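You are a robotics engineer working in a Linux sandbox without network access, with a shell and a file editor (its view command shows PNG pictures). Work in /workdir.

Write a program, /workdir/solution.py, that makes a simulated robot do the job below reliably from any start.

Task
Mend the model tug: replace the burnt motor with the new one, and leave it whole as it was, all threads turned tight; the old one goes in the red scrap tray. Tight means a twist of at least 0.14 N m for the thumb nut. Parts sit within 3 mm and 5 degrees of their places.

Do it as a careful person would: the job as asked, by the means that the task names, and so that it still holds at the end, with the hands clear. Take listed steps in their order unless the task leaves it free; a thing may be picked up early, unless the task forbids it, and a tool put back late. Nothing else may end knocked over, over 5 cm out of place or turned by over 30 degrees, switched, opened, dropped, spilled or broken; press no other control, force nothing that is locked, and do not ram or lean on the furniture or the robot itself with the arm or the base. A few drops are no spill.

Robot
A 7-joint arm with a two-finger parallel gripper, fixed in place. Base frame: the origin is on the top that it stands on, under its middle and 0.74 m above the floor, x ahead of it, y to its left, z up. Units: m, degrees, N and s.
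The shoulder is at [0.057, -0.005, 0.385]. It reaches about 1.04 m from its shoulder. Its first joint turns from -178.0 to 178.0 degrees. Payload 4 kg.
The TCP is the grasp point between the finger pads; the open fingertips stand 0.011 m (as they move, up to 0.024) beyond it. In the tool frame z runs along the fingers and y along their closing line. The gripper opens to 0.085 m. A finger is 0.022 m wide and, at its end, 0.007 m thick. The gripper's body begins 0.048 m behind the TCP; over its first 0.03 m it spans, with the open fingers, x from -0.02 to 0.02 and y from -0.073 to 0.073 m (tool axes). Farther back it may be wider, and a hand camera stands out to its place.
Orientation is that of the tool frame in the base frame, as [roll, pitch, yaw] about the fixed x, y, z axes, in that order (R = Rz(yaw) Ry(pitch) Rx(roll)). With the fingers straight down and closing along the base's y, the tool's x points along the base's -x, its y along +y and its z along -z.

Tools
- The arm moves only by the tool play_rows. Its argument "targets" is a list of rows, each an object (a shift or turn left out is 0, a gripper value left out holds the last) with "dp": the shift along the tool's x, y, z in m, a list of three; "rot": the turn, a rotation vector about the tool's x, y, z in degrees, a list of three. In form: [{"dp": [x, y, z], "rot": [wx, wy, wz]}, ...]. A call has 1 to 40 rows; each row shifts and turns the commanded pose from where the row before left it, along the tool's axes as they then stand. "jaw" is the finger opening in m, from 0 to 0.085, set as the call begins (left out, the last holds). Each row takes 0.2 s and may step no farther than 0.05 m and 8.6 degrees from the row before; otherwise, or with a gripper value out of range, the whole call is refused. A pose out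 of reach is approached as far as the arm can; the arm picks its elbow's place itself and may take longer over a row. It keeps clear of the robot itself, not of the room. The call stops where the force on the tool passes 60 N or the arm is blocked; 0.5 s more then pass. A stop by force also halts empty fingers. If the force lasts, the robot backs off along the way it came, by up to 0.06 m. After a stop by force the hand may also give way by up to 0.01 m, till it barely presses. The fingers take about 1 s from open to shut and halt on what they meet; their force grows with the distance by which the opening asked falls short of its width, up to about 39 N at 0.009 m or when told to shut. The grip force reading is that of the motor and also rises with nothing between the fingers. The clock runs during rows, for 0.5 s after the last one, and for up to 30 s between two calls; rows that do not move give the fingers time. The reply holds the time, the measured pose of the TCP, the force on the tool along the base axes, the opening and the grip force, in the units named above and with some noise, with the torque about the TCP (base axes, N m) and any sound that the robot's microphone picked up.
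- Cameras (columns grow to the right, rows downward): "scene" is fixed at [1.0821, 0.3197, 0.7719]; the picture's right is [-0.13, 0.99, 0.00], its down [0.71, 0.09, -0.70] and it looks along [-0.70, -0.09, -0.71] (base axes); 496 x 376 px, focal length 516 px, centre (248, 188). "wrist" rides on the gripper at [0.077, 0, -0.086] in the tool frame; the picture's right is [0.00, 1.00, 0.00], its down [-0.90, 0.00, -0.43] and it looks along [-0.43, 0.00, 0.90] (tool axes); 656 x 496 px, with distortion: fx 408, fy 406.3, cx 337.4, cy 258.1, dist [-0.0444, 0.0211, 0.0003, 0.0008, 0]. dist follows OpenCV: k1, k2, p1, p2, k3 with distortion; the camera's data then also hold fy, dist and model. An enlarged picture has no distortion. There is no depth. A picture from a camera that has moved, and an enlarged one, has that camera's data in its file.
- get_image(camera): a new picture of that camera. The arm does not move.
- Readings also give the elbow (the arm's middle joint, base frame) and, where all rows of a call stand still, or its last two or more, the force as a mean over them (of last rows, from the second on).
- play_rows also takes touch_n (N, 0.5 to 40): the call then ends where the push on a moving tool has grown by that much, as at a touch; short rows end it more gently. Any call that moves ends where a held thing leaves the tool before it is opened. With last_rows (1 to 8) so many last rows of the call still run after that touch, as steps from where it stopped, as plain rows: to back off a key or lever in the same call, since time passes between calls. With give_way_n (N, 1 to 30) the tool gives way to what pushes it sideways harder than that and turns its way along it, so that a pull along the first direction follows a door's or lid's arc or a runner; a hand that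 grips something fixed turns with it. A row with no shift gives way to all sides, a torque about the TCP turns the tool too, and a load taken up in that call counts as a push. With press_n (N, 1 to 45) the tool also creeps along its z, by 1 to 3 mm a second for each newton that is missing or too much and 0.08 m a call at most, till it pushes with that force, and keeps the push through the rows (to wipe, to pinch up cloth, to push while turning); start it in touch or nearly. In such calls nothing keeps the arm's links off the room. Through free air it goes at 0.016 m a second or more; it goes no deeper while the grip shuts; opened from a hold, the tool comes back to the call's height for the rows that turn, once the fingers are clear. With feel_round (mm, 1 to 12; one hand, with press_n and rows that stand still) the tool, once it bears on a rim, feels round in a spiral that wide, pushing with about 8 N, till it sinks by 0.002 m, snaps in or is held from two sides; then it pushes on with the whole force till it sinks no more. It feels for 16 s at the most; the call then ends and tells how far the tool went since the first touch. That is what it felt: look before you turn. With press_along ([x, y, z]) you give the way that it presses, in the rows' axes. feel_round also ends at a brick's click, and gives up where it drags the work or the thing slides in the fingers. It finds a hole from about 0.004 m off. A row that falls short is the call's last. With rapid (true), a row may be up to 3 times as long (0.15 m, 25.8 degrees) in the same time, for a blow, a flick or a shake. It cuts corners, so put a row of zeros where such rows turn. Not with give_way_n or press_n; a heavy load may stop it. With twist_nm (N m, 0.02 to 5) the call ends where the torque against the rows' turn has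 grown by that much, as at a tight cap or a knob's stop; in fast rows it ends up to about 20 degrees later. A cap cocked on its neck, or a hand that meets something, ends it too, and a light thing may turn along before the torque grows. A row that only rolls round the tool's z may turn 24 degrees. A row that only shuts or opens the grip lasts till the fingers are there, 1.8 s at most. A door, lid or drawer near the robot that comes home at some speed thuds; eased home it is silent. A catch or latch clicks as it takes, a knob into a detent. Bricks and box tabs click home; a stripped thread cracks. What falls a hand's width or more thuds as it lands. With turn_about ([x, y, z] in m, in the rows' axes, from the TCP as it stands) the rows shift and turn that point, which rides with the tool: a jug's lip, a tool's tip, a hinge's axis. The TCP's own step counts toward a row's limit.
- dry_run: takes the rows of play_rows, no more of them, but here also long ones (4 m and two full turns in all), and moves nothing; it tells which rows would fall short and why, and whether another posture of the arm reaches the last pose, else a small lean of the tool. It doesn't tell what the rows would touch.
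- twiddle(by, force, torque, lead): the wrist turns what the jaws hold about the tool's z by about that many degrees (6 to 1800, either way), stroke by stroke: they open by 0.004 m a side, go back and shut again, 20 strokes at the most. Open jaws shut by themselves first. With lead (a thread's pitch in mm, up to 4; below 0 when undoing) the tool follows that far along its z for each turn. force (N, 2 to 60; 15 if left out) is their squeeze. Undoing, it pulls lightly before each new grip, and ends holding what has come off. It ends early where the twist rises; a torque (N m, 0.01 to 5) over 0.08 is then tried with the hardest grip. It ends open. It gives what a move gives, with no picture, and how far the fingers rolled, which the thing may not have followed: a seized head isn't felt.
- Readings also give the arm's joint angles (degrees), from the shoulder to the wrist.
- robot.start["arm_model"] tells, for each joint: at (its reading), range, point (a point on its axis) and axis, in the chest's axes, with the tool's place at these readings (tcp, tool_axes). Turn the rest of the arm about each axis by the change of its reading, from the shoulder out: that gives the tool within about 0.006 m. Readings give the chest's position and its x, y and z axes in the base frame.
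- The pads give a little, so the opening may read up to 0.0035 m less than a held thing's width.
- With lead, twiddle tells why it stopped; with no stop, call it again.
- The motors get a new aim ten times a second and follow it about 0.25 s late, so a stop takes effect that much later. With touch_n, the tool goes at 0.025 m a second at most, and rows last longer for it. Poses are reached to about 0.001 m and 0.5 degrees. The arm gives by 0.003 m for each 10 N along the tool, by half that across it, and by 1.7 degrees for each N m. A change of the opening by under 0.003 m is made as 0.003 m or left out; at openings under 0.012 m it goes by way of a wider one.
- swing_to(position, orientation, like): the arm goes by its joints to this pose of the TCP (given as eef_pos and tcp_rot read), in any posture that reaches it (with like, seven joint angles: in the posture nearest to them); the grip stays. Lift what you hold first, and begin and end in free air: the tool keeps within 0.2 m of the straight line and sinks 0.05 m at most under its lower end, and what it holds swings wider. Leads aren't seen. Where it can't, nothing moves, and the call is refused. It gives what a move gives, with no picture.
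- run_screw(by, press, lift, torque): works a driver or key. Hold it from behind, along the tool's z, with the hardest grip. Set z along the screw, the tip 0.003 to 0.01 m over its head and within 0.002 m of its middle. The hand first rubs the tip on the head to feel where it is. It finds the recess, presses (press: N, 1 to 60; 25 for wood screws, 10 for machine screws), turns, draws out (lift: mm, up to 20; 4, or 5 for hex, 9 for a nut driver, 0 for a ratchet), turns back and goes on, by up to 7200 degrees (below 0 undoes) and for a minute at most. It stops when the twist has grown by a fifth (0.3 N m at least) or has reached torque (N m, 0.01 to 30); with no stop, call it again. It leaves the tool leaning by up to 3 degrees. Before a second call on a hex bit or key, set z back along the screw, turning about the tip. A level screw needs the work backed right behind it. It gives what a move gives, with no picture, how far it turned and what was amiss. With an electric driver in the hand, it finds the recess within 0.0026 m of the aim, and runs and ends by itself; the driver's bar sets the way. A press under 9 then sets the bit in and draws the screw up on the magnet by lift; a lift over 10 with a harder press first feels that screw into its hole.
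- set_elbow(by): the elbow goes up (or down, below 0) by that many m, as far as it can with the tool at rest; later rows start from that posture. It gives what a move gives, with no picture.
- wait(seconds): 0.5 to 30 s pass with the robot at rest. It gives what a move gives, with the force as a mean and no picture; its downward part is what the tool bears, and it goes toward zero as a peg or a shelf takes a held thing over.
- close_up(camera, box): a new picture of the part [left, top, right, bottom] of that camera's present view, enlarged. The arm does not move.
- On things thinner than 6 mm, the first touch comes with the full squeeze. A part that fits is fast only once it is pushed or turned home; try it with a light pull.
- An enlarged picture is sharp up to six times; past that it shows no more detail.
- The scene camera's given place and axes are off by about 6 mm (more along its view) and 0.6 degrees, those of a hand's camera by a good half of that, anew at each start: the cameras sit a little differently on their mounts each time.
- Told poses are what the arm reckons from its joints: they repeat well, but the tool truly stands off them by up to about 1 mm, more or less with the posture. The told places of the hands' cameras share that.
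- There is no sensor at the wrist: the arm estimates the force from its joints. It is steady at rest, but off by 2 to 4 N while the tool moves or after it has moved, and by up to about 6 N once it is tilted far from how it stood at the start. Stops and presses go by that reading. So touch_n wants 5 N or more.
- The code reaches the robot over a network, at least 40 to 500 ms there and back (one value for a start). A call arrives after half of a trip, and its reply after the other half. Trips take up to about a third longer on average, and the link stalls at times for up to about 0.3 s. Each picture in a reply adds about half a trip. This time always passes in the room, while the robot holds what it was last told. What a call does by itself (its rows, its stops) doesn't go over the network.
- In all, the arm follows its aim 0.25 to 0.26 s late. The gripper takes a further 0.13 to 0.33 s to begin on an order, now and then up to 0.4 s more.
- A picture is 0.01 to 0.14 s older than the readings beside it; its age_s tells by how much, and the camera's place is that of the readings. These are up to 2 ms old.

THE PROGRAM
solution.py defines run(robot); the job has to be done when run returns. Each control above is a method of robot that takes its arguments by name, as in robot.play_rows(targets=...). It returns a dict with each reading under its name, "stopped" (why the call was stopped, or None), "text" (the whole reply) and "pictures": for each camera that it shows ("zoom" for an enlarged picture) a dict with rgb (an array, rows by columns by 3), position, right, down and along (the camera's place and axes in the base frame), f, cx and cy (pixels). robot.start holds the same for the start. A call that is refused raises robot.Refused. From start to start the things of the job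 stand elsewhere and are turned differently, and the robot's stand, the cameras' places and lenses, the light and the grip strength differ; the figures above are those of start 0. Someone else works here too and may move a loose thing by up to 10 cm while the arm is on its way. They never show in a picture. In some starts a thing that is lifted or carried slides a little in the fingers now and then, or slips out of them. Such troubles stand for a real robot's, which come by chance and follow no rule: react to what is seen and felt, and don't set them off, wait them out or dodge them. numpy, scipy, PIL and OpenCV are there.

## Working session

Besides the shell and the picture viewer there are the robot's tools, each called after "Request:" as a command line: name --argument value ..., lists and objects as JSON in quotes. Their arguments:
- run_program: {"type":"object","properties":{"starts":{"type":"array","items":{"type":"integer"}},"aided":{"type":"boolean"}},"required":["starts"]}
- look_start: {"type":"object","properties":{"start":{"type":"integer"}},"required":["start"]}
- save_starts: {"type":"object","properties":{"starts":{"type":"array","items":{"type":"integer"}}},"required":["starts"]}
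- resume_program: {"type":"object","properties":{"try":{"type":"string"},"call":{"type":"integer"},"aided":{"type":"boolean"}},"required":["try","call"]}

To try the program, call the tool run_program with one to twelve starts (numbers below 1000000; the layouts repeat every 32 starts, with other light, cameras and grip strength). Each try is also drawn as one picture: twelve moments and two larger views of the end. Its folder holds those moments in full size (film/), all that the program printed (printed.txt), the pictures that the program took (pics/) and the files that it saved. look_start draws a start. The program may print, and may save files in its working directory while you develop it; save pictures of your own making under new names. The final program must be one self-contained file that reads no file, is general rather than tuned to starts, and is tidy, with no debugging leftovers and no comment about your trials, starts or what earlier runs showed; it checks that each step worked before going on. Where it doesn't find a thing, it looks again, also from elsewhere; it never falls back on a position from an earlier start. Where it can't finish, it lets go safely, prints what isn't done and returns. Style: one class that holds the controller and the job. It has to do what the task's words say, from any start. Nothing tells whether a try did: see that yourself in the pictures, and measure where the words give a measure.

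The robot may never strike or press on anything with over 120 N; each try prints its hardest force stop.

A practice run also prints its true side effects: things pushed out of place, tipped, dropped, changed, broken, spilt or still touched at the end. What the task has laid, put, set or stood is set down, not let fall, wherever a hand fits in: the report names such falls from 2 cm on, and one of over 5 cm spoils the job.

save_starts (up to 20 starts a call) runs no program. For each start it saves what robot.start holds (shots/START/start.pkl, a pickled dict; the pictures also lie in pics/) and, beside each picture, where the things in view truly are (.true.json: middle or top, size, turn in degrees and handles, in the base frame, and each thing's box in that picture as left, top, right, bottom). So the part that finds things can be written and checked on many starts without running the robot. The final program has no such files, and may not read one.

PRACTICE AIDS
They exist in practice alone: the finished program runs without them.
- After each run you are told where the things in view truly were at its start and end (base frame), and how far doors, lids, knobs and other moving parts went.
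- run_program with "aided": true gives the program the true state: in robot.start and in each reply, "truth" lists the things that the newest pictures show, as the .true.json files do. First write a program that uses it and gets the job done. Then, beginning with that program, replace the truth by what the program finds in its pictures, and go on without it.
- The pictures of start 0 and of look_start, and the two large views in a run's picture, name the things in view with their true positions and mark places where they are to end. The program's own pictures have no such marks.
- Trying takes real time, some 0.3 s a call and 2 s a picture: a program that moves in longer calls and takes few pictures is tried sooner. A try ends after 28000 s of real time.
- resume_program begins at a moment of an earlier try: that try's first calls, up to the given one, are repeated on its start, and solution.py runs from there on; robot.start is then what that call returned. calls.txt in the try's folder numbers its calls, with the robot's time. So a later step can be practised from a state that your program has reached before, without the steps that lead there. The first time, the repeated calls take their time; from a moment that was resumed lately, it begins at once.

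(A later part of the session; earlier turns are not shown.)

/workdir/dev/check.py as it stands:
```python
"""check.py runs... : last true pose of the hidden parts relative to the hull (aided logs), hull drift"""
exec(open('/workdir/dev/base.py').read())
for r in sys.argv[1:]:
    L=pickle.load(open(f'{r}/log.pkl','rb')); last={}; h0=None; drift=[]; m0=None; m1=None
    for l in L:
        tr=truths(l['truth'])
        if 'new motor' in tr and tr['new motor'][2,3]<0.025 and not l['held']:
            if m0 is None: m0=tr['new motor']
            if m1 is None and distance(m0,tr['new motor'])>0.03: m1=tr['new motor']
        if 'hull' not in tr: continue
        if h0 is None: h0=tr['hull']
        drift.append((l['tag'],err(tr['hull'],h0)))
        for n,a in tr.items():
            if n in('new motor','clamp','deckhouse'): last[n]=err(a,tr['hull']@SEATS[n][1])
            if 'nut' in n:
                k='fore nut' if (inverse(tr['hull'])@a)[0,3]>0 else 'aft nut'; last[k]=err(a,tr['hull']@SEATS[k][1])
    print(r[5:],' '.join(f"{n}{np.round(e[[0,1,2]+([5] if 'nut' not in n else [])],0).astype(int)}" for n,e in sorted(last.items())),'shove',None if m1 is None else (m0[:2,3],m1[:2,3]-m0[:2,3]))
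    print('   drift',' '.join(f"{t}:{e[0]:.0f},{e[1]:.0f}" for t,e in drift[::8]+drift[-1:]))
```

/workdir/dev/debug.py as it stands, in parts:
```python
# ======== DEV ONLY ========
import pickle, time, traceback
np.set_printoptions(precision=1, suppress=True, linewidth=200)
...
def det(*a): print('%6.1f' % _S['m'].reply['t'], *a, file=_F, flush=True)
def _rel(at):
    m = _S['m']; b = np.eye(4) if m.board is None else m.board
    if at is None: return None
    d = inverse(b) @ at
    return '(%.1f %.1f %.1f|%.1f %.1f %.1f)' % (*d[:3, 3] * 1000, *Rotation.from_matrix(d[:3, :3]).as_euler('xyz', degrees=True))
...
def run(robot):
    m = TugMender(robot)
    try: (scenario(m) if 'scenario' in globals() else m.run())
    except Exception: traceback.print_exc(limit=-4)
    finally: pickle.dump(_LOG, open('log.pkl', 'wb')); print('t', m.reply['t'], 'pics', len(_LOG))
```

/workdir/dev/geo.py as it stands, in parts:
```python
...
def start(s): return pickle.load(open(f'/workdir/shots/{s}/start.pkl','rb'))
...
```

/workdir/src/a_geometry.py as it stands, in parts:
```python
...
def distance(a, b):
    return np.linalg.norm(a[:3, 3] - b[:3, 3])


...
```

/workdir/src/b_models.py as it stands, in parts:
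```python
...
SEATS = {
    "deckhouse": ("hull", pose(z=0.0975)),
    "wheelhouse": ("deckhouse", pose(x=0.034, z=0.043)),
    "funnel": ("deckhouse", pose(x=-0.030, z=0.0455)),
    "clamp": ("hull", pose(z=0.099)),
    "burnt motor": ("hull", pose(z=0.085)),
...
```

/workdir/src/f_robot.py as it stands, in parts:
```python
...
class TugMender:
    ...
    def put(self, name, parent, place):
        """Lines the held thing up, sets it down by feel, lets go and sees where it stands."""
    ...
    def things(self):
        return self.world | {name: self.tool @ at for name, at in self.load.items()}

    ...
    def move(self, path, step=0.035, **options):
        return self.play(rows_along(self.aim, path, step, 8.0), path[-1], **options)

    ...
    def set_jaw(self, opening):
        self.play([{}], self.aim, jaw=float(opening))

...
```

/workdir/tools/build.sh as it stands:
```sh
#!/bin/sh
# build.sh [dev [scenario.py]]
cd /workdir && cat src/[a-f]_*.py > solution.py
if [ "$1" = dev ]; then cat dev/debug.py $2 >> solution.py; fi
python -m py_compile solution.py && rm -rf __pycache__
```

Request:
run_program --starts '[41,43,68,58,36,37,99,6]' --aided true

```text
start 41: the program ran to its end; ended at 899 s after 611 calls; force stops 0; side effects: none; picture: runs/026_start41/film.png
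truly, at the start (base frame, m): new motor middle [0.033, 0.302, 0.02], turned 70.0 degrees; tug deckhouse middle [0.143, 0.51, 0.102], turned 90.0 degrees; tug wheelhouse middle [0.143, 0.544, 0.143], turned 90.0 degrees; yellow funnel middle [0.143, 0.48, 0.143], turned 90.0 degrees; tug tray top [0.093, 0.745, 0.014], turned 90.0 degrees; tug hull middle [0.143, 0.51, 0.062], turned 90.0 degrees; tug repair board middle [0.173, 0.51, 0.005], turned 90.0 degrees; leaflet middle [-0.132, 0.507, 0.133], turned 94.0 degrees
truly, at the end (base frame, m): tug deckhouse middle [0.144, 0.511, 0.102], turned 90.0 degrees; tug wheelhouse middle [0.144, 0.545, 0.143], turned 90.0 degrees; yellow funnel middle [0.144, 0.481, 0.143], turned 90.0 degrees; burnt motor middle [0.092, 0.74, 0.024], turned 90.0 degrees; tug tray top [0.093, 0.746, 0.014], turned 90.0 degrees; tug hull middle [0.144, 0.511, 0.062], turned 90.0 degrees; tug repair board middle [0.173, 0.511, 0.005], turned 90.0 degrees; leaflet middle [-0.132, 0.507, 0.133], turned 94.0 degrees; red scrap tray middle [0.093, 0.746, 0.021], turned 90.0 degrees
Trying again: the clamp slipped out of the fingers.
solution.py:1654: UserWarning: Gimbal lock detected. Setting third angle to zero since it is not possible to uniquely determine all angles.
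  if isinstance(x, (tuple, list)): return '[' + ' '.join(str(_fmt(y)) for y in x[:4]) + ']'
The tug is mended.
t 898.6 pics 96

start 43: the program ran to its end; ended at 1007 s after 576 calls; force stops 0; side effects: none; picture: runs/026_start43/film.png
truly, at the start (base frame, m): new motor middle [0.264, -0.115, 0.02], turned 44.0 degrees; tug deckhouse middle [0.51, -0.043, 0.102], turned 0.0 degrees; tug wheelhouse middle [0.544, -0.043, 0.143], turned 0.0 degrees; yellow funnel middle [0.48, -0.043, 0.143], turned 0.0 degrees; tug tray top [0.745, 0.007, 0.014], turned 0.0 degrees; tug hull middle [0.51, -0.043, 0.062], turned 0.0 degrees; tug repair board middle [0.51, -0.073, 0.005], turned 0.0 degrees; leaflet middle [0.544, 0.268, 0.133], turned -15.0 degrees
truly, at the end (base frame, m): tug deckhouse middle [0.511, -0.043, 0.102], turned 0.0 degrees; tug wheelhouse middle [0.545, -0.043, 0.143], turned 0.0 degrees; yellow funnel middle [0.481, -0.043, 0.143], turned 0.0 degrees; burnt motor middle [0.741, 0.007, 0.024], turned 0.0 degrees; tug tray top [0.746, 0.007, 0.014], turned 0.0 degrees; tug hull middle [0.511, -0.043, 0.062], turned 0.0 degrees; tug repair board middle [0.511, -0.073, 0.005], turned 0.0 degrees; red scrap tray middle [0.746, 0.007, 0.021], turned 0.0 degrees; leaflet middle [0.544, 0.268, 0.133], turned -15.0 degrees
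The tug is mended.
t 1007.3 pics 90

start 68: the program ran to its end; ended at 982 s after 564 calls; force stops 0; side effects: none; picture: runs/026_start68/film.png
truly, at the start (base frame, m): new motor middle [0.281, -0.174, 0.02], turned 24.0 degrees; tug deckhouse middle [0.51, -0.143, 0.102], turned 0.0 degrees; tug wheelhouse middle [0.544, -0.143, 0.143], turned 0.0 degrees; yellow funnel middle [0.48, -0.143, 0.143], turned 0.0 degrees; tug tray top [0.745, -0.093, 0.014], turned 0.0 degrees; tug hull middle [0.51, -0.143, 0.062], turned 0.0 degrees; tug repair board middle [0.51, -0.173, 0.005], turned 0.0 degrees
truly, at the end (base frame, m): tug deckhouse middle [0.51, -0.143, 0.102], turned 0.0 degrees; tug wheelhouse middle [0.543, -0.143, 0.143], turned 0.0 degrees; yellow funnel middle [0.479, -0.143, 0.143], turned 0.0 degrees; burnt motor middle [0.741, -0.093, 0.024], turned 0.0 degrees; tug tray top [0.745, -0.093, 0.014], turned 0.0 degrees; tug hull middle [0.509, -0.143, 0.062], turned 0.0 degrees; tug repair board middle [0.51, -0.173, 0.005], turned 0.0 degrees; red scrap tray middle [0.745, -0.093, 0.021], turned 0.0 degrees; leaflet middle [0.559, 0.166, 0.133], turned -9.0 degrees
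The tug is mended.
t 982.3 pics 90

start 58: the program ran to its end; ended at 849 s after 562 calls; force stops 0; side effects: none; picture: runs/026_start58/film.png
truly, at the start (base frame, m): new motor middle [0.273, -0.113, 0.02], turned -61.0 degrees; tug deckhouse middle [0.51, -0.043, 0.102], turned 0.0 degrees; tug wheelhouse middle [0.544, -0.043, 0.143], turned 0.0 degrees; yellow funnel middle [0.48, -0.043, 0.143], turned 0.0 degrees; tug tray top [0.745, 0.007, 0.014], turned 0.0 degrees; leaflet middle [0.604, 0.222, 0.133], turned 2.0 degrees
truly, at the end (base frame, m): tug deckhouse middle [0.509, -0.046, 0.102], turned 1.0 degrees; tug wheelhouse middle [0.543, -0.046, 0.143], turned 1.0 degrees; yellow funnel middle [0.479, -0.047, 0.143], turned 1.0 degrees; burnt motor middle [0.741, 0.006, 0.024], turned 0.0 degrees; tug tray top [0.745, 0.007, 0.014], turned 0.0 degrees; tug hull middle [0.509, -0.046, 0.062], turned 1.0 degrees; tug repair board middle [0.51, -0.073, 0.005], turned 0.0 degrees; leaflet middle [0.604, 0.222, 0.133], turned 2.0 degrees; red scrap tray middle [0.745, 0.007, 0.021], turned 0.0 degrees
The tug is mended.
t 848.8 pics 90

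start 36: the program ran to its end; ended at 870 s after 577 calls; force stops 0; side effects: none; picture: runs/026_start36/film.png
truly, at the start (base frame, m): new motor middle [0.281, -0.174, 0.02], turned 24.0 degrees; tug deckhouse middle [0.51, -0.143, 0.102], turned 0.0 degrees; tug wheelhouse middle [0.544, -0.143, 0.143], turned 0.0 degrees; yellow funnel middle [0.48, -0.143, 0.143], turned 0.0 degrees; tug tray top [0.745, -0.093, 0.014], turned 0.0 degrees; tug hull middle [0.51, -0.143, 0.062], turned 0.0 degrees; tug repair board middle [0.51, -0.173, 0.005], turned 0.0 degrees; red scrap tray middle [0.745, -0.093, 0.021], turned 0.0 degrees
truly, at the end (base frame, m): tug deckhouse middle [0.51, -0.144, 0.102], turned 1.0 degrees; tug wheelhouse middle [0.544, -0.144, 0.143], turned 1.0 degrees; yellow funnel middle [0.48, -0.145, 0.143], turned 1.0 degrees; burnt motor middle [0.739, -0.093, 0.024], turned 0.0 degrees; tug tray top [0.745, -0.093, 0.014], turned 0.0 degrees; tug hull middle [0.51, -0.145, 0.062], turned 1.0 degrees; tug repair board middle [0.51, -0.173, 0.005], turned 0.0 degrees; red scrap tray middle [0.745, -0.093, 0.021], turned 0.0 degrees; leaflet middle [0.559, 0.166, 0.133], turned -9.0 degrees
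Trying again: the clamp is not where it was.
The tug is mended.
t 870.0 pics 94

start 37: the program ran to its end; ended at 845 s after 553 calls; force stops 0; side effects: none; picture: runs/026_start37/film.png
truly, at the start (base frame, m): new motor middle [0.277, -0.115, 0.02], turned 117.0 degrees; tug deckhouse middle [0.51, -0.043, 0.102], turned 0.0 degrees; tug wheelhouse middle [0.544, -0.043, 0.143], turned 0.0 degrees; yellow funnel middle [0.48, -0.043, 0.143], turned 0.0 degrees; tug tray top [0.745, 0.007, 0.014], turned 0.0 degrees; tug hull middle [0.51, -0.043, 0.062], turned 0.0 degrees; tug repair board middle [0.51, -0.073, 0.005], turned 0.0 degrees
truly, at the end (base frame, m): tug deckhouse middle [0.509, -0.045, 0.102], turned 0.0 degrees; tug wheelhouse middle [0.543, -0.045, 0.143], turned 0.0 degrees; yellow funnel middle [0.479, -0.045, 0.143], turned 0.0 degrees; burnt motor middle [0.741, 0.007, 0.024], turned 0.0 degrees; tug tray top [0.745, 0.007, 0.014], turned 0.0 degrees; tug hull middle [0.509, -0.045, 0.062], turned 0.0 degrees; tug repair board middle [0.51, -0.073, 0.005], turned 0.0 degrees; leaflet middle [0.508, 0.25, 0.133], turned 1.0 degrees; red scrap tray middle [0.745, 0.007, 0.021], turned 0.0 degrees
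The tug is mended.
t 845.4 pics 90

start 99: the program ran to its end; ended at 1114 s after 583 calls; force stops 0; side effects: none; picture: runs/026_start99/film.png
truly, at the start (base frame, m): new motor middle [0.164, 0.242, 0.02], turned -78.0 degrees; tug deckhouse middle [0.093, 0.51, 0.102], turned 90.0 degrees; tug wheelhouse middle [0.093, 0.544, 0.143], turned 90.0 degrees; yellow funnel middle [0.093, 0.48, 0.143], turned 90.0 degrees; tug tray top [0.043, 0.745, 0.014], turned 90.0 degrees
truly, at the end (base frame, m): tug deckhouse middle [0.094, 0.51, 0.102], turned 90.0 degrees; tug wheelhouse middle [0.094, 0.544, 0.143], turned 90.0 degrees; yellow funnel middle [0.094, 0.48, 0.143], turned 90.0 degrees; burnt motor middle [0.043, 0.741, 0.024], turned 90.0 degrees; tug tray top [0.044, 0.745, 0.014], turned 90.0 degrees; tug hull middle [0.095, 0.51, 0.062], turned 90.0 degrees; tug repair board middle [0.124, 0.51, 0.005], turned 90.0 degrees; red scrap tray middle [0.044, 0.745, 0.021], turned 90.0 degrees; leaflet middle [-0.211, 0.519, 0.133], turned 87.0 degrees
The tug is mended.
t 1114.2 pics 94

start 6: the program ran to its end; ended at 848 s after 556 calls; force stops 0; side effects: none; picture: runs/026_start6/film.png
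truly, at the start (base frame, m): new motor middle [0.189, 0.21, 0.02], turned -121.0 degrees; tug deckhouse middle [0.426, 0.295, 0.102], turned 45.0 degrees; tug wheelhouse middle [0.45, 0.319, 0.143], turned 45.0 degrees; yellow funnel middle [0.405, 0.274, 0.143], turned 45.0 degrees; tug tray top [0.557, 0.496, 0.014], turned 45.0 degrees; leaflet middle [0.279, 0.614, 0.133], turned 62.0 degrees; tug hull middle [0.426, 0.295, 0.062], turned 45.0 degrees
truly, at the end (base frame, m): tug deckhouse middle [0.426, 0.295, 0.102], turned 45.0 degrees; tug wheelhouse middle [0.45, 0.319, 0.143], turned 45.0 degrees; yellow funnel middle [0.405, 0.274, 0.143], turned 45.0 degrees; burnt motor middle [0.555, 0.494, 0.024], turned 45.0 degrees; tug tray top [0.557, 0.497, 0.014], turned 45.0 degrees; tug hull middle [0.426, 0.295, 0.062], turned 45.0 degrees; tug repair board middle [0.447, 0.274, 0.005], turned 45.0 degrees; red scrap tray middle [0.557, 0.497, 0.021], turned 45.0 degrees; leaflet middle [0.279, 0.614, 0.133], turned 62.0 degrees
The tug is mended.
t 847.6 pics 90
```

```bash
cd /workdir && python dev/check.py runs/026_* | cut -c1-260; for s in 41 36; do echo == $s; grep -n -B6 -A12 '!!' runs/026_start$s/detail.txt | cut -c1-210 | head -40; done
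```

```text
026_start36 aft nut[0 1 0] clamp[-1  1  0  0] deckhouse[0 1 0 0] fore nut[-1  0  0] new motor[0 0 0 0] shove None
   drift 0:0,0 70:0,0 139:0,0 246:0,0 336:-1,-2 395:-1,-2 445:-1,-2 503:-1,-2 550:-1,-2 653:-1,-2 732:0,-2 829:0,-2 868:0,-2
026_start37 aft nut[0 0 0] clamp[-1  1  0  0] deckhouse[0 0 0 0] fore nut[0 1 0] new motor[0 0 0 0] shove None
   drift 0:0,0 70:0,0 136:0,0 246:0,0 338:-1,-2 401:-1,-2 452:-1,-2 494:-1,-2 588:-1,-2 645:-1,-2 754:-1,-2 836:-1,-2 844:-1,-2
026_start41 aft nut[0 0 0] clamp[0 0 0 1] deckhouse[0 0 0 0] fore nut[0 0 0] new motor[0 0 0 0] shove None
   drift 0:0,0 68:0,0 132:0,0 200:0,0 293:0,0 390:0,-1 461:0,-1 511:0,-1 549:0,-1 664:1,-1 725:1,-1 831:1,-1 897:1,-1
026_start43 aft nut[0 0 0] clamp[ 0 -1  0  0] deckhouse[0 0 0 0] fore nut[0 0 0] new motor[-1  0  0  0] shove None
   drift 0:0,0 76:0,0 142:0,0 282:0,0 392:0,0 459:0,0 514:0,0 563:0,0 673:1,0 750:1,0 894:1,0 997:1,0 1005:1,0
026_start58 aft nut[0 1 0] clamp[0 0 0 0] deckhouse[0 0 0 0] fore nut[ 0 -1  0] new motor[1 0 0 0] shove None
   drift 10:0,0 81:0,0 151:0,0 252:0,-1 362:-1,-3 410:-1,-3 462:-1,-3 505:-1,-3 606:-1,-3 662:-1,-3 773:-1,-3 847:-1,-3 847:-1,-3
026_start6 aft nut[0 0 0] clamp[ 1 -1  0  0] deckhouse[0 0 0 0] fore nut[0 0 0] new motor[ 1 -1  0  0] shove None
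   drift 0:0,0 67:0,0 132:0,0 240:0,0 340:0,0 403:0,0 462:0,0 501:0,0 593:0,0 650:0,0 759:0,0 840:0,0 846:0,0
026_start68 aft nut[ 0 -1  0] clamp[ 1 -1  0  0] deckhouse[1 0 0 0] fore nut[0 0 0] new motor[0 0 0 0] shove None
   drift 0:0,0 76:0,0 150:0,0 273:0,0 375:-1,-1 444:-1,-1 508:-1,-1 560:-1,-1 667:-1,-1 737:-1,-1 864:-1,-1 974:-1,0 980:-1,0
026_start99 aft nut[0 0 0] clamp[0 0 0 0] deckhouse[0 1 0 0] fore nut[0 1 0] new motor[0 0 0 0] shove (array([0.17, 0.24]), array([0.04, 0.06]))
   drift 11:0,0 90:0,0 175:0,0 295:0,-1 431:0,-1 494:0,-1 569:0,-1 634:0,-1 715:0,-1 833:0,-1 952:0,-1 1076:0,-2 1112:0,-2
== 41
131- 394.9 lower (0.4 -1.0 118.6|180.0 -0.0 0.7) [10 10] -> -0.0007413 [0.5, 1.6, 1.1] 
132- 399.0 track #41 clamp (0.4 -1.0 99.0|-0.0 -0.0 0.7)  -> [0.8218 (0.2 -1.0 99.0|-0.0 0.0 0.8)]  
133- 399.0 take_up clamp -> None  
134- 401.2 lift [0. 0. 0.] 14 -> False  
135- 401.2 pick clamp grip w44 c0 -> None  
136- 404.1 STOP stopped in row 8: the held thing left the tool; the commanded pose is now the measured one
137: 407.9 travel (-189.6 -119.5 59.2|179.6 0.1 -0.2) !! InterruptedError('the clamp slipped out of the fingers')
138: 407.9 put clamp None (-190.0 -120.0 14.1|0.0 0.0 0.0) !! InterruptedError('the clamp slipped out of the fingers')
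139- 411.2 travel (-190.4 -119.6 280.0|180.0 0.0 -32.4) 0.085 -> None j7 -26 pred -0 
140- 411.2 seek [#42] clamp  [. (-0.0 0.0 0.0|0.0 0.0 0.0)] -> [[0.9086 (-198.5 -116.9 14.0|0.0 -0.0 -17.9)] [0.8088 (-198.7 -116.9 14.0|-180.0 -0.0 -17.9)] [0.5687 (-197.3 -135.6 60.0|-72.1 90.0 0.0)]]  cpu3
141- 418.8 travel (-198.5 -116.9 128.8|180.0 0.0 17.3) 0.085 -> None j7 -3 pred 50 
142- 425.0 travel (-198.5 -116.9 128.8|180.0 0.0 -82.7) 0.085 -> None j7 -79 pred -50 
143- 425.0 seek [#43 #44] clamp  [. (-198.5 -116.9 14.0|0.0 -0.0 -17.9)] -> [[0.8318 (-198.0 -117.1 14.1|-0.0 -0.0 -17.9)] [0.7274 (-198.0 -117.1 14.1|180.0 -0.0 -17.8)] [0.3435 (-190.6 -126.7 4.1|0.0 -0.0 0.1)
144- 425.0 seek [#44 #43] clamp  [. (-198.5 -116.9 14.0|0.0 -0.0 -17.9)] -> [[0.8318 (-198.0 -117.1 14.1|-0.0 -0.0 -17.9)] [0.7274 (-198.0 -117.1 14.1|180.0 -0.0 -17.8)] [0.292 (-180.4 -153.1 14.1|0.0 -0.0 71.9
145- 425.0 locate clamp -> None  cpu11
146- 425.0 bring clamp aside -> None  cpu12
147- 425.0 plan burnt motor tray mat -> [grip w24 c0 tray (-510.5 143.3 23.9|0.0 0.0 -90.0)]  
148- 439.0 travel (-2.4 -1.2 139.0|180.0 -8.0 0.3) 0.04 -> None j7 -31 pred 11 
149- 439.0 track #45 hull (0.3 -1.1 0.0|-0.0 -0.0 0.3)  -> [0.7769 (0.4 -1.0 0.0|-0.0 -0.0 0.3)]  
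150- 439.0 track #45 burnt motor (0.4 -1.0 85.0|-0.0 -0.0 0.3)  -> [0.7073 (0.3 -0.9 85.0|-0.0 -0.0 0.5)]  
== 36
159- 439.4 track #47 new motor (-0.8 -1.5 85.0|0.0 0.0 0.6)  -> [0.7328 (-0.8 -1.8 85.0|0.0 0.0 0.8)]  
160- 439.4 put new motor hull (-508.3 146.6 85.0|0.0 0.0 -0.4) -> None  cpu2
161- 439.4 bring new motor seat -> None  cpu2
162- 439.4 plan clamp seat mat -> [grip w44 c0 hull (-508.3 146.6 99.0|0.0 0.0 -0.4)]  
163- 444.6 travel (-189.7 -140.1 68.7|-180.0 0.0 0.0) 0.06 -> None j7 -10 pred 48 
164- 444.6 track #48 clamp (-189.7 -140.1 14.0|0.0 0.0 0.0)  -> [0.1893 (-189.4 -151.8 14.0|0.0 0.0 0.1)]  
165: 444.6 pick clamp grip w44 c0 !! InterruptedError('the clamp is not where it was')
166- 448.6 travel (-189.7 -140.1 220.0|180.0 0.0 -47.9) 0.085 -> None j7 -29 pred -0 
167- 448.6 seek [#49] clamp  [. (0.0 0.0 0.0|0.0 0.0 -0.0)] -> [[0.8688 (-215.9 -52.0 14.1|0.0 -0.0 -10.4)] [0.8688 (-215.9 -52.0 14.1|-0.0 0.0 169.6)] [0.7747 (-215.9 -52.0 14.1|180.0 0.0 169.6)]]  cpu3
168- 456.2 travel (-215.9 -52.0 128.8|180.0 0.0 9.5) 0.085 -> None j7 -11 pred 50 
169- 462.6 travel (-215.9 -52.0 128.8|-180.0 0.0 -90.5) 0.085 -> None j7 -81 pred -51 
170- 462.6 seek [#50 #51] clamp  [. (-215.9 -52.0 14.1|0.0 -0.0 -10.4)] -> [[0.876 (-215.2 -52.0 14.0|-0.0 -0.0 -10.4)] [0.7711 (-215.2 -52.0 14.0|-180.0 -0.0 -10.4)] [0.7032 (-208.4 -53.2 14.0|-0.0 -0.0 169.6)
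171- 462.6 seek [#51 #50] clamp  [. (-215.9 -52.0 14.1|0.0 -0.0 -10.4)] -> [[0.8743 (-215.2 -52.0 14.0|0.0 0.0 -10.4)] [0.8743 (-215.2 -52.0 14.0|-0.0 -0.0 169.6)] [0.7711 (-215.2 -52.0 14.0|180.0 -0.0 169.6)]]
172- 462.6 locate clamp -> None  cpu11
173- 462.6 plan clamp seat mat -> [grip w44 c0 hull (-508.3 146.6 99.0|0.0 0.0 -0.4)]  
174- 476.0 travel (-215.2 -52.0 68.7|180.0 0.0 -10.4) 0.06 -> None j7 -46 pred 30 
175- 476.0 track #52 clamp (-215.2 -52.0 14.0|-0.0 -0.0 -10.4)  -> [0.929 (-215.1 -52.3 14.0|-0.0 0.0 -10.4)]  
176- 480.9 lower (-215.1 -52.3 33.7|180.0 0.0 -10.4) [10 10] -> -0.0002913 [-1.0, 1.2, 0.6] 
177- 485.2 track #53 clamp (-215.1 -52.3 14.0|-0.0 0.0 -10.4)  -> [0.848 (-215.1 -52.4 14.0|0.0 -0.0 -10.4)]  
```

```bash
cd /workdir && grep -h "tighten" runs/026_start*/detail.txt | awk '{n=NF; s=""; for(i=1;i<=6;i++) s=s" "$i; t=""; for(i=(n-7>7?n-7:7);i<=n;i++) t=t" "$i; print s" ..."t}' | cut -c1-160
```

```text
 796.9 tighten aft nut -> 169 ... 20.4:-0.09 20.4:-0.14 20.4:-0.05 20.4:-0.31 20.4:0.01 20.4:0.07 20.9:0.28 22.1:0.09
 820.6 tighten fore nut -> 143 ... 22.1:0.05 22.1:0.17 21.6:-0.19 20.4:0.02 20.4:0.17 20.4:0.26 20.9:0.29 21.6:0.19
 836.8 tighten aft nut -> 26 ... 21.1:0.22 22.1:0.14
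 770.1 tighten aft nut -> 156 ... 20.3:0.11 20.3:0.05 20.3:0.03 20.3:0.06 20.3:0.15 20.3:0.25 20.8:0.30 21.6:0.22
 795.1 tighten fore nut -> 156 ... 21.6:0.11 21.6:0.10 22.1:0.12 21.6:0.01 20.3:0.25 20.3:0.34 20.8:0.41 22.1:0.04
 811.0 tighten aft nut -> 26 ... 21.1:0.33 22.1:0.30
 821.6 tighten aft nut -> 169 ... 21.6:0.08 21.6:0.14 21.6:0.17 22.1:0.28 21.6:0.28 20.3:0.04 20.3:0.29 21.3:0.33
 845.9 tighten fore nut -> 143 ... 21.3:0.17 21.3:0.14 21.3:0.31 21.6:0.34 22.1:0.17 20.8:-0.15 20.8:0.44 21.6:0.33
 861.9 tighten aft nut -> 26 ... 20.3:0.34 21.6:0.28
 891.3 tighten aft nut -> 260 ... 21.7:0.27 21.7:0.32 22.0:0.40 21.7:0.18 20.5:0.30 20.8:0.42 21.1:0.56 22.0:0.37
 946.4 tighten fore nut -> 354 ... 20.8:0.54 20.8:0.55 22.0:0.36 21.7:0.18 20.5:0.27 20.8:-0.02 20.8:0.67 22.0:0.40
 965.2 tighten aft nut -> 52 ... 22.0:0.37 21.1:0.22 20.8:0.60 22.0:0.49
 771.2 tighten aft nut -> 169 ... 20.4:-0.02 20.4:-0.02 20.4:0.00 20.4:-0.05 20.4:0.19 20.4:0.28 20.8:0.32 22.0:0.28
 796.0 tighten fore nut -> 156 ... 21.6:0.16 21.6:0.02 22.0:0.13 21.6:-0.07 20.4:-0.06 20.4:0.13 20.8:0.24 21.6:0.30
 814.2 tighten aft nut -> 65 ... 20.8:0.55 22.0:0.31 21.6:0.05 20.4:0.13 21.6:0.39
 775.2 tighten aft nut -> 156 ... 20.4:-0.18 20.4:-0.13 20.4:0.02 20.4:-0.20 20.4:0.09 20.4:0.10 20.7:0.17 21.8:0.06
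 798.1 tighten fore nut -> 130 ... 22.1:0.07 22.1:0.02 21.8:-0.12 20.4:0.08 20.4:0.13 20.4:0.26 20.7:0.20 22.1:0.04
 813.7 tighten aft nut -> 26 ... 21.1:0.22 22.1:0.05
 885.9 tighten aft nut -> 182 ... 20.4:0.09 20.4:0.08 20.4:0.25 20.4:0.20 20.4:0.39 20.8:0.38 21.6:0.44 22.1:0.26
 916.4 tighten fore nut -> 156 ... 20.4:0.22 20.4:0.32 20.4:0.33 20.4:0.33 20.4:0.29 20.8:0.47 20.8:0.40 22.1:0.35
 939.7 tighten aft nut -> 65 ... 20.8:0.55 21.6:0.45 21.6:0.22 20.4:0.11 21.6:0.55
 1016.8 tighten aft nut -> 169 ... 22.0:0.05 22.0:0.29 22.0:0.20 21.7:0.26 20.3:0.21 20.3:0.34 20.7:0.52 22.0:0.34
 1046.7 tighten fore nut -> 104 ... 20.7:0.02 20.7:0.13 20.7:0.12 20.7:0.25 20.7:0.20 20.7:0.50 21.3:0.25 22.0:0.32
 1068.6 tighten aft nut -> 26 ... 20.3:0.30 21.7:0.24
```

```bash
cd /workdir && cat > dev/sc_drop.py <<'E'
def scenario(m):
    """opens the jaws in mid-carry on a few legs, to test the recovery"""
    rng=np.random.default_rng(int(abs(sum(m.robot.start['joint angles']))*10)+int(m.robot.start['pictures']['scene']['rgb'].sum()%1000)+SEED)
    todo=[LEGS[i] for i in rng.permutation(len(LEGS))[:COUNT]]; print('drops',todo)
    state={}; put=m.put; move=m.move
    def put2(name,parent,place):
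        seated=parent==SEATS[name][0] and distance(place,SEATS[name][1])<0.01
        leg=(name,'in' if seated else 'out')
        if leg in todo: todo.remove(leg); state['armed']=rng.uniform(0.05,0.95)
        return put(name,parent,place)
    def move2(path,step=0.035,**o):
        if 'armed' in state and m.held and len(path)>1:
            k=int(state.pop('armed')*len(path))
            if k: move(path[:k],step)
            det('DROP',m.held,_rel(m.things()[m.held])); w=m.width
            move(path[k:k+2],step,jaw=min(0.085,w+0.012)); m.robot.wait(seconds=0.5); m.set_jaw(0.0)
        return move(path,step,**o)
    m.put,m.move=put2,move2
    m.run()
SEED=0; COUNT=3
LEGS=[('fore nut','out'),('aft nut','out'),('clamp','out'),('burnt motor','out'),('new motor','in'),('clamp','in'),('fore nut','in'),('aft nut','in'),('deckhouse','out'),('deckhouse','in')]
E
sed -i 's/^import pickle, time, traceback/import pickle, time, traceback, warnings; warnings.filterwarnings("ignore", "Gimbal")/' dev/debug.py
tools/build.sh dev dev/sc_drop.py
```

```text
(no output)
```

Request:
run_program --starts '[0,1,2,3,4,5,7,8]' --aided true

```text
start 0: the program ran to its end; ended at 1090 s after 707 calls; force stops 0; side effects: none; picture: runs/027_start0/film.png
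truly, at the start (base frame, m): new motor middle [0.313, 0.251, 0.02], turned -167.0 degrees; tug deckhouse middle [0.462, 0.26, 0.102], turned 45.0 degrees; tug wheelhouse middle [0.486, 0.284, 0.143], turned 45.0 degrees; yellow funnel middle [0.44, 0.238, 0.143], turned 45.0 degrees; tug tray top [0.592, 0.461, 0.014], turned 45.0 degrees; tug hull middle [0.462, 0.26, 0.062], turned 45.0 degrees; tug repair board middle [0.483, 0.238, 0.005], turned 45.0 degrees
truly, at the end (base frame, m): tug deckhouse middle [0.462, 0.257, 0.102], turned 45.0 degrees; tug wheelhouse middle [0.485, 0.281, 0.143], turned 45.0 degrees; yellow funnel middle [0.44, 0.235, 0.143], turned 45.0 degrees; burnt motor middle [0.588, 0.458, 0.024], turned 45.0 degrees; tug tray top [0.592, 0.461, 0.014], turned 45.0 degrees; tug hull middle [0.462, 0.257, 0.062], turned 45.0 degrees; tug repair board middle [0.483, 0.238, 0.005], turned 45.0 degrees; leaflet middle [0.271, 0.49, 0.133], turned 39.0 degrees; red scrap tray middle [0.592, 0.461, 0.021], turned 45.0 degrees
drops [('clamp', 'out'), ('new motor', 'in'), ('aft nut', 'in')]
Trying again: the arm did not get there.
Trying again: the clamp slipped out of the fingers.
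Trying again: the new motor slipped out of the fingers.
Trying again: the clamp has moved.
Trying again: the clamp is not where it was.
Trying again: the aft nut slipped out of the fingers.
The tug is mended.
t 1090.2 pics 112

start 1: the program ran to its end; ended at 515 s after 383 calls; force stops 0; side effects: none; picture: runs/027_start1/film.png
truly, at the start (base frame, m): new motor middle [0.319, -0.109, 0.02], turned -37.0 degrees; tug deckhouse middle [0.51, -0.143, 0.102], turned 0.0 degrees; tug wheelhouse middle [0.544, -0.143, 0.143], turned 0.0 degrees; yellow funnel middle [0.48, -0.143, 0.143], turned 0.0 degrees; tug tray top [0.745, -0.093, 0.014], turned 0.0 degrees; leaflet middle [0.545, 0.121, 0.133], turned 0.0 degrees
truly, at the end (base frame, m): new motor middle [0.319, -0.109, 0.02], turned -37.0 degrees; blue motor clamp middle [0.51, -0.144, 0.099], turned 0.0 degrees; tug deckhouse middle [0.51, -0.283, 0.04], turned -15.0 degrees; tug wheelhouse middle [0.543, -0.292, 0.081], turned -15.0 degrees; yellow funnel middle [0.481, -0.275, 0.081], turned -15.0 degrees; thumb nut middle [0.47, -0.156, 0.11], turned 0.0 degrees; thumb nut middle [0.601, -0.033, 0.017], turned -158.0 degrees; tug tray top [0.745, -0.093, 0.014], turned 0.0 degrees; leaflet middle [0.545, 0.121, 0.133], turned 0.0 degrees; tug hull middle [0.51, -0.144, 0.062], turned 0.0 degrees; red scrap tray middle [0.745, -0.093, 0.021], turned 0.0 degrees; tug repair board middle [0.51, -0.173, 0.005], turned 0.0 degrees
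drops [('clamp', 'out'), ('fore nut', 'out'), ('clamp', 'in')]
Trying again: the fore nut slipped out of the fingers.
Stopped: the fore nut would not go to its place. Not done: take the fore nut off; take the aft nut off; take the clamp off; lay the burnt motor in the tray; put the new motor in; put the clamp back; screw the fore nut on; screw the aft nut on; tighten the nuts; put the deckhouse back
t 515.3 pics 78

start 2: the program ran to its end; ended at 1208 s after 709 calls; force stops 0; side effects: none; picture: runs/027_start2/film.png
truly, at the start (base frame, m): new motor middle [0.155, -0.288, 0.02], turned 82.0 degrees; tug deckhouse middle [0.057, -0.51, 0.102], turned -90.0 degrees; tug wheelhouse middle [0.057, -0.544, 0.143], turned -90.0 degrees; yellow funnel middle [0.057, -0.48, 0.143], turned -90.0 degrees; tug tray top [0.107, -0.745, 0.014], turned -90.0 degrees; tug hull middle [0.057, -0.51, 0.062], turned -90.0 degrees; tug repair board middle [0.027, -0.51, 0.005], turned -90.0 degrees
truly, at the end (base frame, m): blue motor clamp middle [0.056, -0.511, 0.099], turned -89.0 degrees; tug deckhouse middle [-0.083, -0.512, 0.04], turned -105.0 degrees; tug wheelhouse middle [-0.092, -0.545, 0.081], turned -105.0 degrees; yellow funnel middle [-0.076, -0.483, 0.081], turned -105.0 degrees; thumb nut middle [0.055, -0.424, 0.079], turned 69.0 degrees; thumb nut middle [0.167, -0.579, 0.02], turned -180.0 degrees; burnt motor middle [0.107, -0.741, 0.024], turned -90.0 degrees; tug tray top [0.107, -0.745, 0.014], turned -90.0 degrees; leaflet middle [0.329, -0.553, 0.133], turned -92.0 degrees; tug hull middle [0.056, -0.51, 0.062], turned -89.0 degrees; tug repair board middle [0.027, -0.51, 0.005], turned -90.0 degrees; red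 scrap tray middle [0.107, -0.745, 0.021], turned -90.0 degrees
drops [('new motor', 'in'), ('clamp', 'in'), ('fore nut', 'out')]
Trying again: the fore nut slipped out of the fingers.
Trying again: the new motor slipped out of the fingers.
Trying again: the clamp slipped out of the fingers.
Trying again: the fore nut stops 4 mm short of its place.
Trying again: the fore nut slipped out of the fingers.
Trying again: the fingers did not close on the fore nut.
Trying again: the fore nut slipped out of the fingers.
Stopped: the fore nut would not go to its place. Not done: screw the fore nut on; screw the aft nut on; tighten the nuts; put the deckhouse back
t 1207.9 pics 129

start 3: the program ran to its end; ended at 524 s after 398 calls; force stops 0; side effects: none; picture: runs/027_start3/film.png
truly, at the start (base frame, m): new motor middle [0.164, 0.242, 0.02], turned -78.0 degrees; tug deckhouse middle [0.093, 0.51, 0.102], turned 90.0 degrees; tug wheelhouse middle [0.093, 0.544, 0.143], turned 90.0 degrees; yellow funnel middle [0.093, 0.48, 0.143], turned 90.0 degrees; tug tray top [0.043, 0.745, 0.014], turned 90.0 degrees; tug hull middle [0.093, 0.51, 0.062], turned 90.0 degrees; tug repair board middle [0.123, 0.51, 0.005], turned 90.0 degrees
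truly, at the end (base frame, m): new motor middle [0.164, 0.242, 0.02], turned -78.0 degrees; blue motor clamp middle [0.093, 0.51, 0.099], turned 90.0 degrees; tug deckhouse middle [0.234, 0.512, 0.04], turned 75.0 degrees; tug wheelhouse middle [0.243, 0.544, 0.081], turned 75.0 degrees; yellow funnel middle [0.226, 0.483, 0.081], turned 75.0 degrees; thumb nut middle [0.106, 0.47, 0.11], turned 90.0 degrees; thumb nut middle [-0.018, 0.609, 0.017], turned 68.0 degrees; tug tray top [0.043, 0.745, 0.014], turned 90.0 degrees; tug hull middle [0.093, 0.51, 0.062], turned 90.0 degrees; leaflet middle [-0.211, 0.519, 0.133], turned 87.0 degrees; red scrap tray middle [0.043, 0.745, 0.021], turned 90.0 degrees; tug repair board middle [0.123, 0.51, 0.005], turned 90.0 degrees
drops [('fore nut', 'out'), ('new motor', 'in'), ('deckhouse', 'in')]
Trying again: the fore nut is not on its stud.
Trying again: the fore nut slipped out of the fingers.
Stopped: the fore nut would not go to its place. Not done: take the fore nut off; take the aft nut off; take the clamp off; lay the burnt motor in the tray; put the new motor in; put the clamp back; screw the fore nut on; screw the aft nut on; tighten the nuts; put the deckhouse back
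t 523.9 pics 78

start 4: the program ran to its end; ended at 844 s after 497 calls; force stops 0; side effects: none; picture: runs/027_start4/film.png
truly, at the start (base frame, m): new motor middle [0.281, -0.174, 0.02], turned 24.0 degrees; tug deckhouse middle [0.51, -0.143, 0.102], turned 0.0 degrees; tug wheelhouse middle [0.544, -0.143, 0.143], turned 0.0 degrees; yellow funnel middle [0.48, -0.143, 0.143], turned 0.0 degrees; tug tray top [0.745, -0.093, 0.014], turned 0.0 degrees; leaflet middle [0.559, 0.166, 0.133], turned -9.0 degrees; tug hull middle [0.51, -0.143, 0.062], turned 0.0 degrees; tug repair board middle [0.51, -0.173, 0.005], turned 0.0 degrees; red scrap tray middle [0.745, -0.093, 0.021], turned 0.0 degrees
truly, at the end (base frame, m): new motor middle [0.281, -0.174, 0.02], turned 24.0 degrees; blue motor clamp middle [0.51, -0.144, 0.099], turned -1.0 degrees; tug deckhouse middle [0.509, -0.283, 0.04], turned -15.0 degrees; tug wheelhouse middle [0.542, -0.292, 0.081], turned -15.0 degrees; yellow funnel middle [0.48, -0.276, 0.081], turned -15.0 degrees; thumb nut middle [0.36, -0.273, 0.02], turned 45.0 degrees; thumb nut middle [0.596, -0.142, 0.079], turned -52.0 degrees; tug tray top [0.745, -0.093, 0.014], turned 0.0 degrees; tug hull middle [0.51, -0.144, 0.062], turned 0.0 degrees; tug repair board middle [0.51, -0.173, 0.005], turned 0.0 degrees
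drops [('clamp', 'out'), ('burnt motor', 'out'), ('aft nut', 'out')]
Trying again: the aft nut slipped out of the fingers.
Trying again: the aft nut slipped out of the fingers.
Stopped: the aft nut would not go to its place. Not done: take the aft nut off; take the clamp off; lay the burnt motor in the tray; put the new motor in; put the clamp back; screw the fore nut on; screw the aft nut on; tighten the nuts; put the deckhouse back
t 843.8 pics 90

start 5: the program ran to its end; ended at 548 s after 326 calls; force stops 0; side effects: none; picture: runs/027_start5/film.png
truly, at the start (base frame, m): new motor middle [0.277, -0.115, 0.02], turned 117.0 degrees; tug deckhouse middle [0.51, -0.043, 0.102], turned 0.0 degrees; tug wheelhouse middle [0.544, -0.043, 0.143], turned 0.0 degrees; yellow funnel middle [0.48, -0.043, 0.143], turned 0.0 degrees; tug tray top [0.745, 0.007, 0.014], turned 0.0 degrees; leaflet middle [0.508, 0.25, 0.133], turned 1.0 degrees; tug hull middle [0.51, -0.043, 0.062], turned 0.0 degrees; tug repair board middle [0.51, -0.073, 0.005], turned 0.0 degrees
truly, at the end (base frame, m): new motor middle [0.504, -0.043, 0.085], turned 1.0 degrees; blue motor clamp middle [0.51, 0.045, 0.02], turned 20.0 degrees; tug deckhouse middle [0.507, -0.183, 0.04], turned -15.0 degrees; tug wheelhouse middle [0.54, -0.192, 0.081], turned -15.0 degrees; yellow funnel middle [0.478, -0.175, 0.081], turned -15.0 degrees; thumb nut middle [0.423, -0.043, 0.079], turned 141.0 degrees; thumb nut middle [0.596, -0.043, 0.079], turned -40.0 degrees; burnt motor middle [0.74, 0.007, 0.024], turned 0.0 degrees; tug tray top [0.745, 0.007, 0.014], turned 0.0 degrees; tug hull middle [0.509, -0.042, 0.062], turned 0.0 degrees; leaflet middle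 [0.508, 0.25, 0.133], turned 1.0 degrees; tug repair board middle [0.51, -0.073, 0.005], turned 0.0 degrees; red scrap tray middle [0.745, 0.007, 0.021], turned 0.0 degrees
drops [('clamp', 'in'), ('fore nut', 'in'), ('aft nut', 'out')]
Trying again: the aft nut slipped out of the fingers.
Trying again: the clamp slipped out of the fingers.
Stopped: there is no way to move the clamp. Not done: put the clamp back; screw the fore nut on; screw the aft nut on; tighten the nuts; put the deckhouse back
t 548.0 pics 58

start 7: the program ran to its end; ended at 2111 s after 1142 calls; force stops 0; side effects: tug bridge on the floor; tug funnel on the floor; picture: runs/027_start7/film.png
truly, at the start (base frame, m): new motor middle [0.285, 0.375, 0.02], turned 41.0 degrees; tug deckhouse middle [0.391, 0.33, 0.102], turned 45.0 degrees; tug wheelhouse middle [0.415, 0.354, 0.143], turned 45.0 degrees; yellow funnel middle [0.37, 0.309, 0.143], turned 45.0 degrees; tug tray top [0.522, 0.532, 0.014], turned 45.0 degrees; tug hull middle [0.391, 0.33, 0.062], turned 45.0 degrees; tug repair board middle [0.412, 0.309, 0.005], turned 45.0 degrees; red scrap tray middle [0.522, 0.532, 0.021], turned 45.0 degrees
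truly, at the end (base frame, m): new motor middle [0.285, 0.375, 0.02], turned 41.0 degrees; blue motor clamp middle [0.391, 0.33, 0.099], turned 45.0 degrees; tug deckhouse middle [0.456, 0.244, 0.039], turned 39.0 degrees; thumb nut middle [0.372, 0.293, 0.11], turned 45.0 degrees; thumb nut middle [0.41, 0.368, 0.11], turned 45.0 degrees; tug tray top [0.522, 0.532, 0.014], turned 45.0 degrees
drops [('fore nut', 'in'), ('aft nut', 'out'), ('deckhouse', 'out')]
Trying again: the deckhouse slipped out of the fingers.
Trying again: the arm did not get there.
Stopped: the wheelhouse is nowhere to be seen. Not done: take the deckhouse off; take the fore nut off; take the aft nut off; take the clamp off; lay the burnt motor in the tray; put the new motor in; put the clamp back; screw the fore nut on; screw the aft nut on; tighten the nuts; put the deckhouse back
t 2110.8 pics 228

start 8: the program ran to its end; ended at 293 s after 136 calls; force stops 0; side effects: none; picture: runs/027_start8/film.png
truly, at the start (base frame, m): new motor middle [0.046, -0.235, 0.02], turned -44.0 degrees; tug deckhouse middle [0.295, -0.426, 0.102], turned -45.0 degrees; tug wheelhouse middle [0.319, -0.45, 0.143], turned -45.0 degrees; yellow funnel middle [0.274, -0.405, 0.143], turned -45.0 degrees; tug tray top [0.496, -0.557, 0.014], turned -45.0 degrees; tug hull middle [0.295, -0.426, 0.062], turned -45.0 degrees; leaflet middle [0.527, -0.277, 0.133], turned -41.0 degrees; tug repair board middle [0.274, -0.448, 0.005], turned -45.0 degrees
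truly, at the end (base frame, m): blue motor clamp middle [0.295, -0.426, 0.099], turned -44.0 degrees; tug deckhouse middle [0.195, -0.526, 0.04], turned -61.0 degrees; tug wheelhouse middle [0.212, -0.556, 0.081], turned -61.0 degrees; yellow funnel middle [0.181, -0.5, 0.081], turned -61.0 degrees; thumb nut middle [0.258, -0.407, 0.11], turned -45.0 degrees; thumb nut middle [0.242, -0.528, 0.017], turned 81.0 degrees; tug tray top [0.496, -0.557, 0.014], turned -45.0 degrees; tug hull middle [0.295, -0.426, 0.062], turned -45.0 degrees; tug repair board middle [0.274, -0.448, 0.005], turned -45.0 degrees; red scrap tray middle [0.496, -0.557, 0.021], turned -45.0 degrees; leaflet middle [0.527, -0.277, 0.133], turned -41.0 degrees
drops [('aft nut', 'out'), ('clamp', 'out'), ('fore nut', 'out')]
Trying again: the fore nut slipped out of the fingers.
Stopped: there is no way to move the fore nut. Not done: take the fore nut off; take the aft nut off; take the clamp off; lay the burnt motor in the tray; put the new motor in; put the clamp back; screw the fore nut on; screw the aft nut on; tighten the nuts; put the deckhouse back
t 292.7 pics 26
```

```bash
cd /workdir; for s in 1 8; do echo == $s; grep -A22 'DROP' runs/027_start$s/detail.txt | cut -c1-230 | head -24; done; echo; grep "plan\|put" runs/027_start1/detail.txt | tail -8 | cut -c1-200
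```

```text
== 1
 237.1 DROP fore nut (59.6 7.9 139.1|-0.1 -0.0 -51.4)
 245.1 travel (85.8 0.0 127.8|180.0 -0.4 73.8) !! InterruptedError('the fore nut slipped out of the fingers')
 245.1 put fore nut hull (-424.6 142.5 79.0|0.0 0.0 -119.9) !! InterruptedError('the fore nut slipped out of the fingers')
 250.4 travel (72.2 5.4 280.0|180.0 0.0 -14.7) 0.085 -> None j7 -25 pred -0 
 250.4 seek [#23] fore nut  [. (0.0 0.0 0.0|0.0 0.0 0.0)] -> [[0.8144 (101.6 10.4 79.1|-180.0 0.0 0.1)] [0.6843 (99.5 10.2 83.0|90.0 -0.0 104.2)] [0.5529 (101.1 10.4 83.0|90.0 0.0 -91.2)]]  
 256.1 travel (101.6 10.4 156.2|180.0 0.0 36.6) 0.085 -> None j7 16 pred 50 
 261.7 travel (101.6 10.4 156.2|180.0 0.0 -63.4) 0.085 -> None j7 -72 pred -50 
 261.7 seek [#24 #25] fore nut  [. (101.6 10.4 79.1|-180.0 0.0 0.1)] -> [[0.5929 (101.5 10.2 79.1|180.0 0.0 0.1)] [0.4243 (100.9 9.1 83.0|90.0 0.0 168.3)] [0.3985 (100.9 8.9 83.0|90.0 -0.0 135.9)]]  
 261.7 seek [#25 #24] fore nut  [. (101.6 10.4 79.1|-180.0 0.0 0.1)] -> [[0.5928 (101.5 10.2 79.1|-180.0 0.0 0.1)] [0.4742 (100.7 11.2 83.0|90.0 0.0 56.1)] [0.4167 (99.8 10.9 83.0|90.0 -0.0 88.0)]]  
 261.7 track #24 clamp (0.0 0.0 99.0|-0.0 0.0 -0.1)  -> [0.8573 (-0.2 -0.8 99.0|-0.0 0.0 0.2)]  
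 261.7 track #25 tray (234.5 50.2 0.0|-0.0 0.0 0.1)  -> [0.5014 (234.2 49.9 0.0|-0.0 0.0 -0.4)]  
 261.7 locate fore nut -> None  cpu5
 261.7 plan fore nut aside mat -> [grip w21 c11 None (90.0 110.0 17.1|180.0 0.0 0.0)]  
 267.6 travel (102.7 8.0 133.9|180.0 8.0 -59.9) 0.029 -> None j7 -62 pred -43 
 267.6 track #26 hull (0.0 0.0 -0.0|-0.0 0.0 -0.1)  -> [0.7111 (-0.7 -0.1 -0.0|-0.0 0.0 -0.2)]  
 267.6 track #26 fore nut (100.8 9.8 79.1|180.0 0.0 -0.1)  -> [0.5751 (101.0 10.3 79.1|180.0 0.0 -0.1)]  
 272.6 lower (102.2 8.1 98.9|180.0 8.0 -60.1) [10 10] -> -0.0008937 [0.7, -0.3, 0.5] 
 275.5 track #27 fore nut (101.0 10.3 79.1|180.0 0.0 -0.1)  -> [0.5924 (101.2 10.5 79.1|180.0 0.0 -0.1)]  
 275.5 take_up fore nut -> None  
 277.5 lift [0. 0. 0.] 14 -> False  
 277.5 pick fore nut grip w21 c11 -> None  
 280.8 travel (91.2 107.7 61.9|179.9 8.1 -59.9) -> None j7 -75 pred -52 
 281.6 lower (91.2 107.7 61.9|179.9 8.1 -59.9) [8 8] -> -0.0002 [-0.3, -1.5, 0.2] 
== 8
 258.3 DROP fore nut (39.2 13.7 133.7|-0.0 0.1 0.1)
 267.4 travel (85.7 -0.4 127.7|179.8 0.1 133.3) !! InterruptedError('the fore nut slipped out of the fingers')
 267.4 put fore nut hull (-449.4 153.0 79.0|0.0 0.0 -15.0) !! InterruptedError('the fore nut slipped out of the fingers')
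 274.1 travel (85.4 0.5 280.0|180.0 0.0 -13.6) 0.085 -> None j7 -22 pred 0 
 274.1 seek [#23] fore nut  [. (0.0 0.0 0.0|0.0 0.0 0.0)] -> [[0.7656 (35.9 -107.6 17.1|0.0 -0.0 45.0)] [0.7231 (34.3 -108.7 17.1|180.0 -0.0 45.0)] [0.6563 (33.5 -108.7 21.0|90.0 0.0 102.6)]]  
 280.1 travel (35.9 -107.6 134.2|180.0 0.0 24.3) 0.085 -> None j7 16 pred 50 
 286.3 travel (35.9 -107.6 134.2|180.0 0.0 -45.7) 0.085 -> None j7 -45 pred -20 
 286.3 seek [#24 #25] fore nut  [. (35.9 -107.6 17.1|0.0 -0.0 45.0)] -> [[0.7537 (34.3 -108.9 17.1|-180.0 0.0 45.0)] [0.4788 (32.9 -109.7 16.3|3.6 14.2 45.4)] [0.4636 (34.8 -106.7 21.0|90.0 0.0 -23.0)]]  
 286.3 seek [#25 #24] fore nut  [. (35.9 -107.6 17.1|0.0 -0.0 45.0)] -> [[0.7541 (34.3 -108.9 17.1|-180.0 0.0 45.0)] [0.5147 (33.7 -108.5 21.0|90.0 -0.0 24.4)] [0.4799 (32.9 -109.6 16.3|4.6 14.0 45.6)]]  
 286.3 track #24 deckhouse (0.8 -140.1 35.5|0.0 -0.0 -15.1)  -> [0.7181 (0.1 -140.8 35.5|-0.0 -0.0 -15.5)]  
 286.3 track #25 wheelhouse (33.7 -148.9 78.5|0.0 0.0 -14.9)  -> [0.8034 (33.1 -150.0 78.5|0.0 -0.0 -15.9)]  
 286.3 track #24 funnel (-28.1 -132.2 81.0|0.0 0.0 -15.1)  -> [0.8587 (-28.4 -132.3 81.0|0.0 -0.0 -15.1)]  
 286.3 locate fore nut -> None  cpu5
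 286.3 plan fore nut aside mat !! RuntimeError('there is no way to move the fore nut')
 286.3 bring fore nut aside !! RuntimeError('there is no way to move the fore nut')

 437.0 plan fore nut aside mat -> [grip w21 c7 None (90.0 110.0 17.1|180.0 0.0 0.0)]  
 452.9 put fore nut None (90.0 110.0 17.1|180.0 0.0 0.0) -> None  
 452.9 plan fore nut aside mat -> [grip w21 c7 None (90.0 110.0 17.1|180.0 0.0 0.0)]  
 472.7 put fore nut None (90.0 110.0 17.1|180.0 0.0 0.0) -> None  
 472.7 plan fore nut aside mat -> [grip w21 c7 None (90.0 110.0 17.1|180.0 0.0 0.0)]  
 492.9 put fore nut None (90.0 110.0 17.1|180.0 0.0 0.0) -> None  
 492.9 plan fore nut aside mat -> [grip w21 c7 None (90.0 110.0 17.1|180.0 0.0 0.0)]  
 513.1 put fore nut None (90.0 110.0 17.1|180.0 0.0 0.0) -> None  
```

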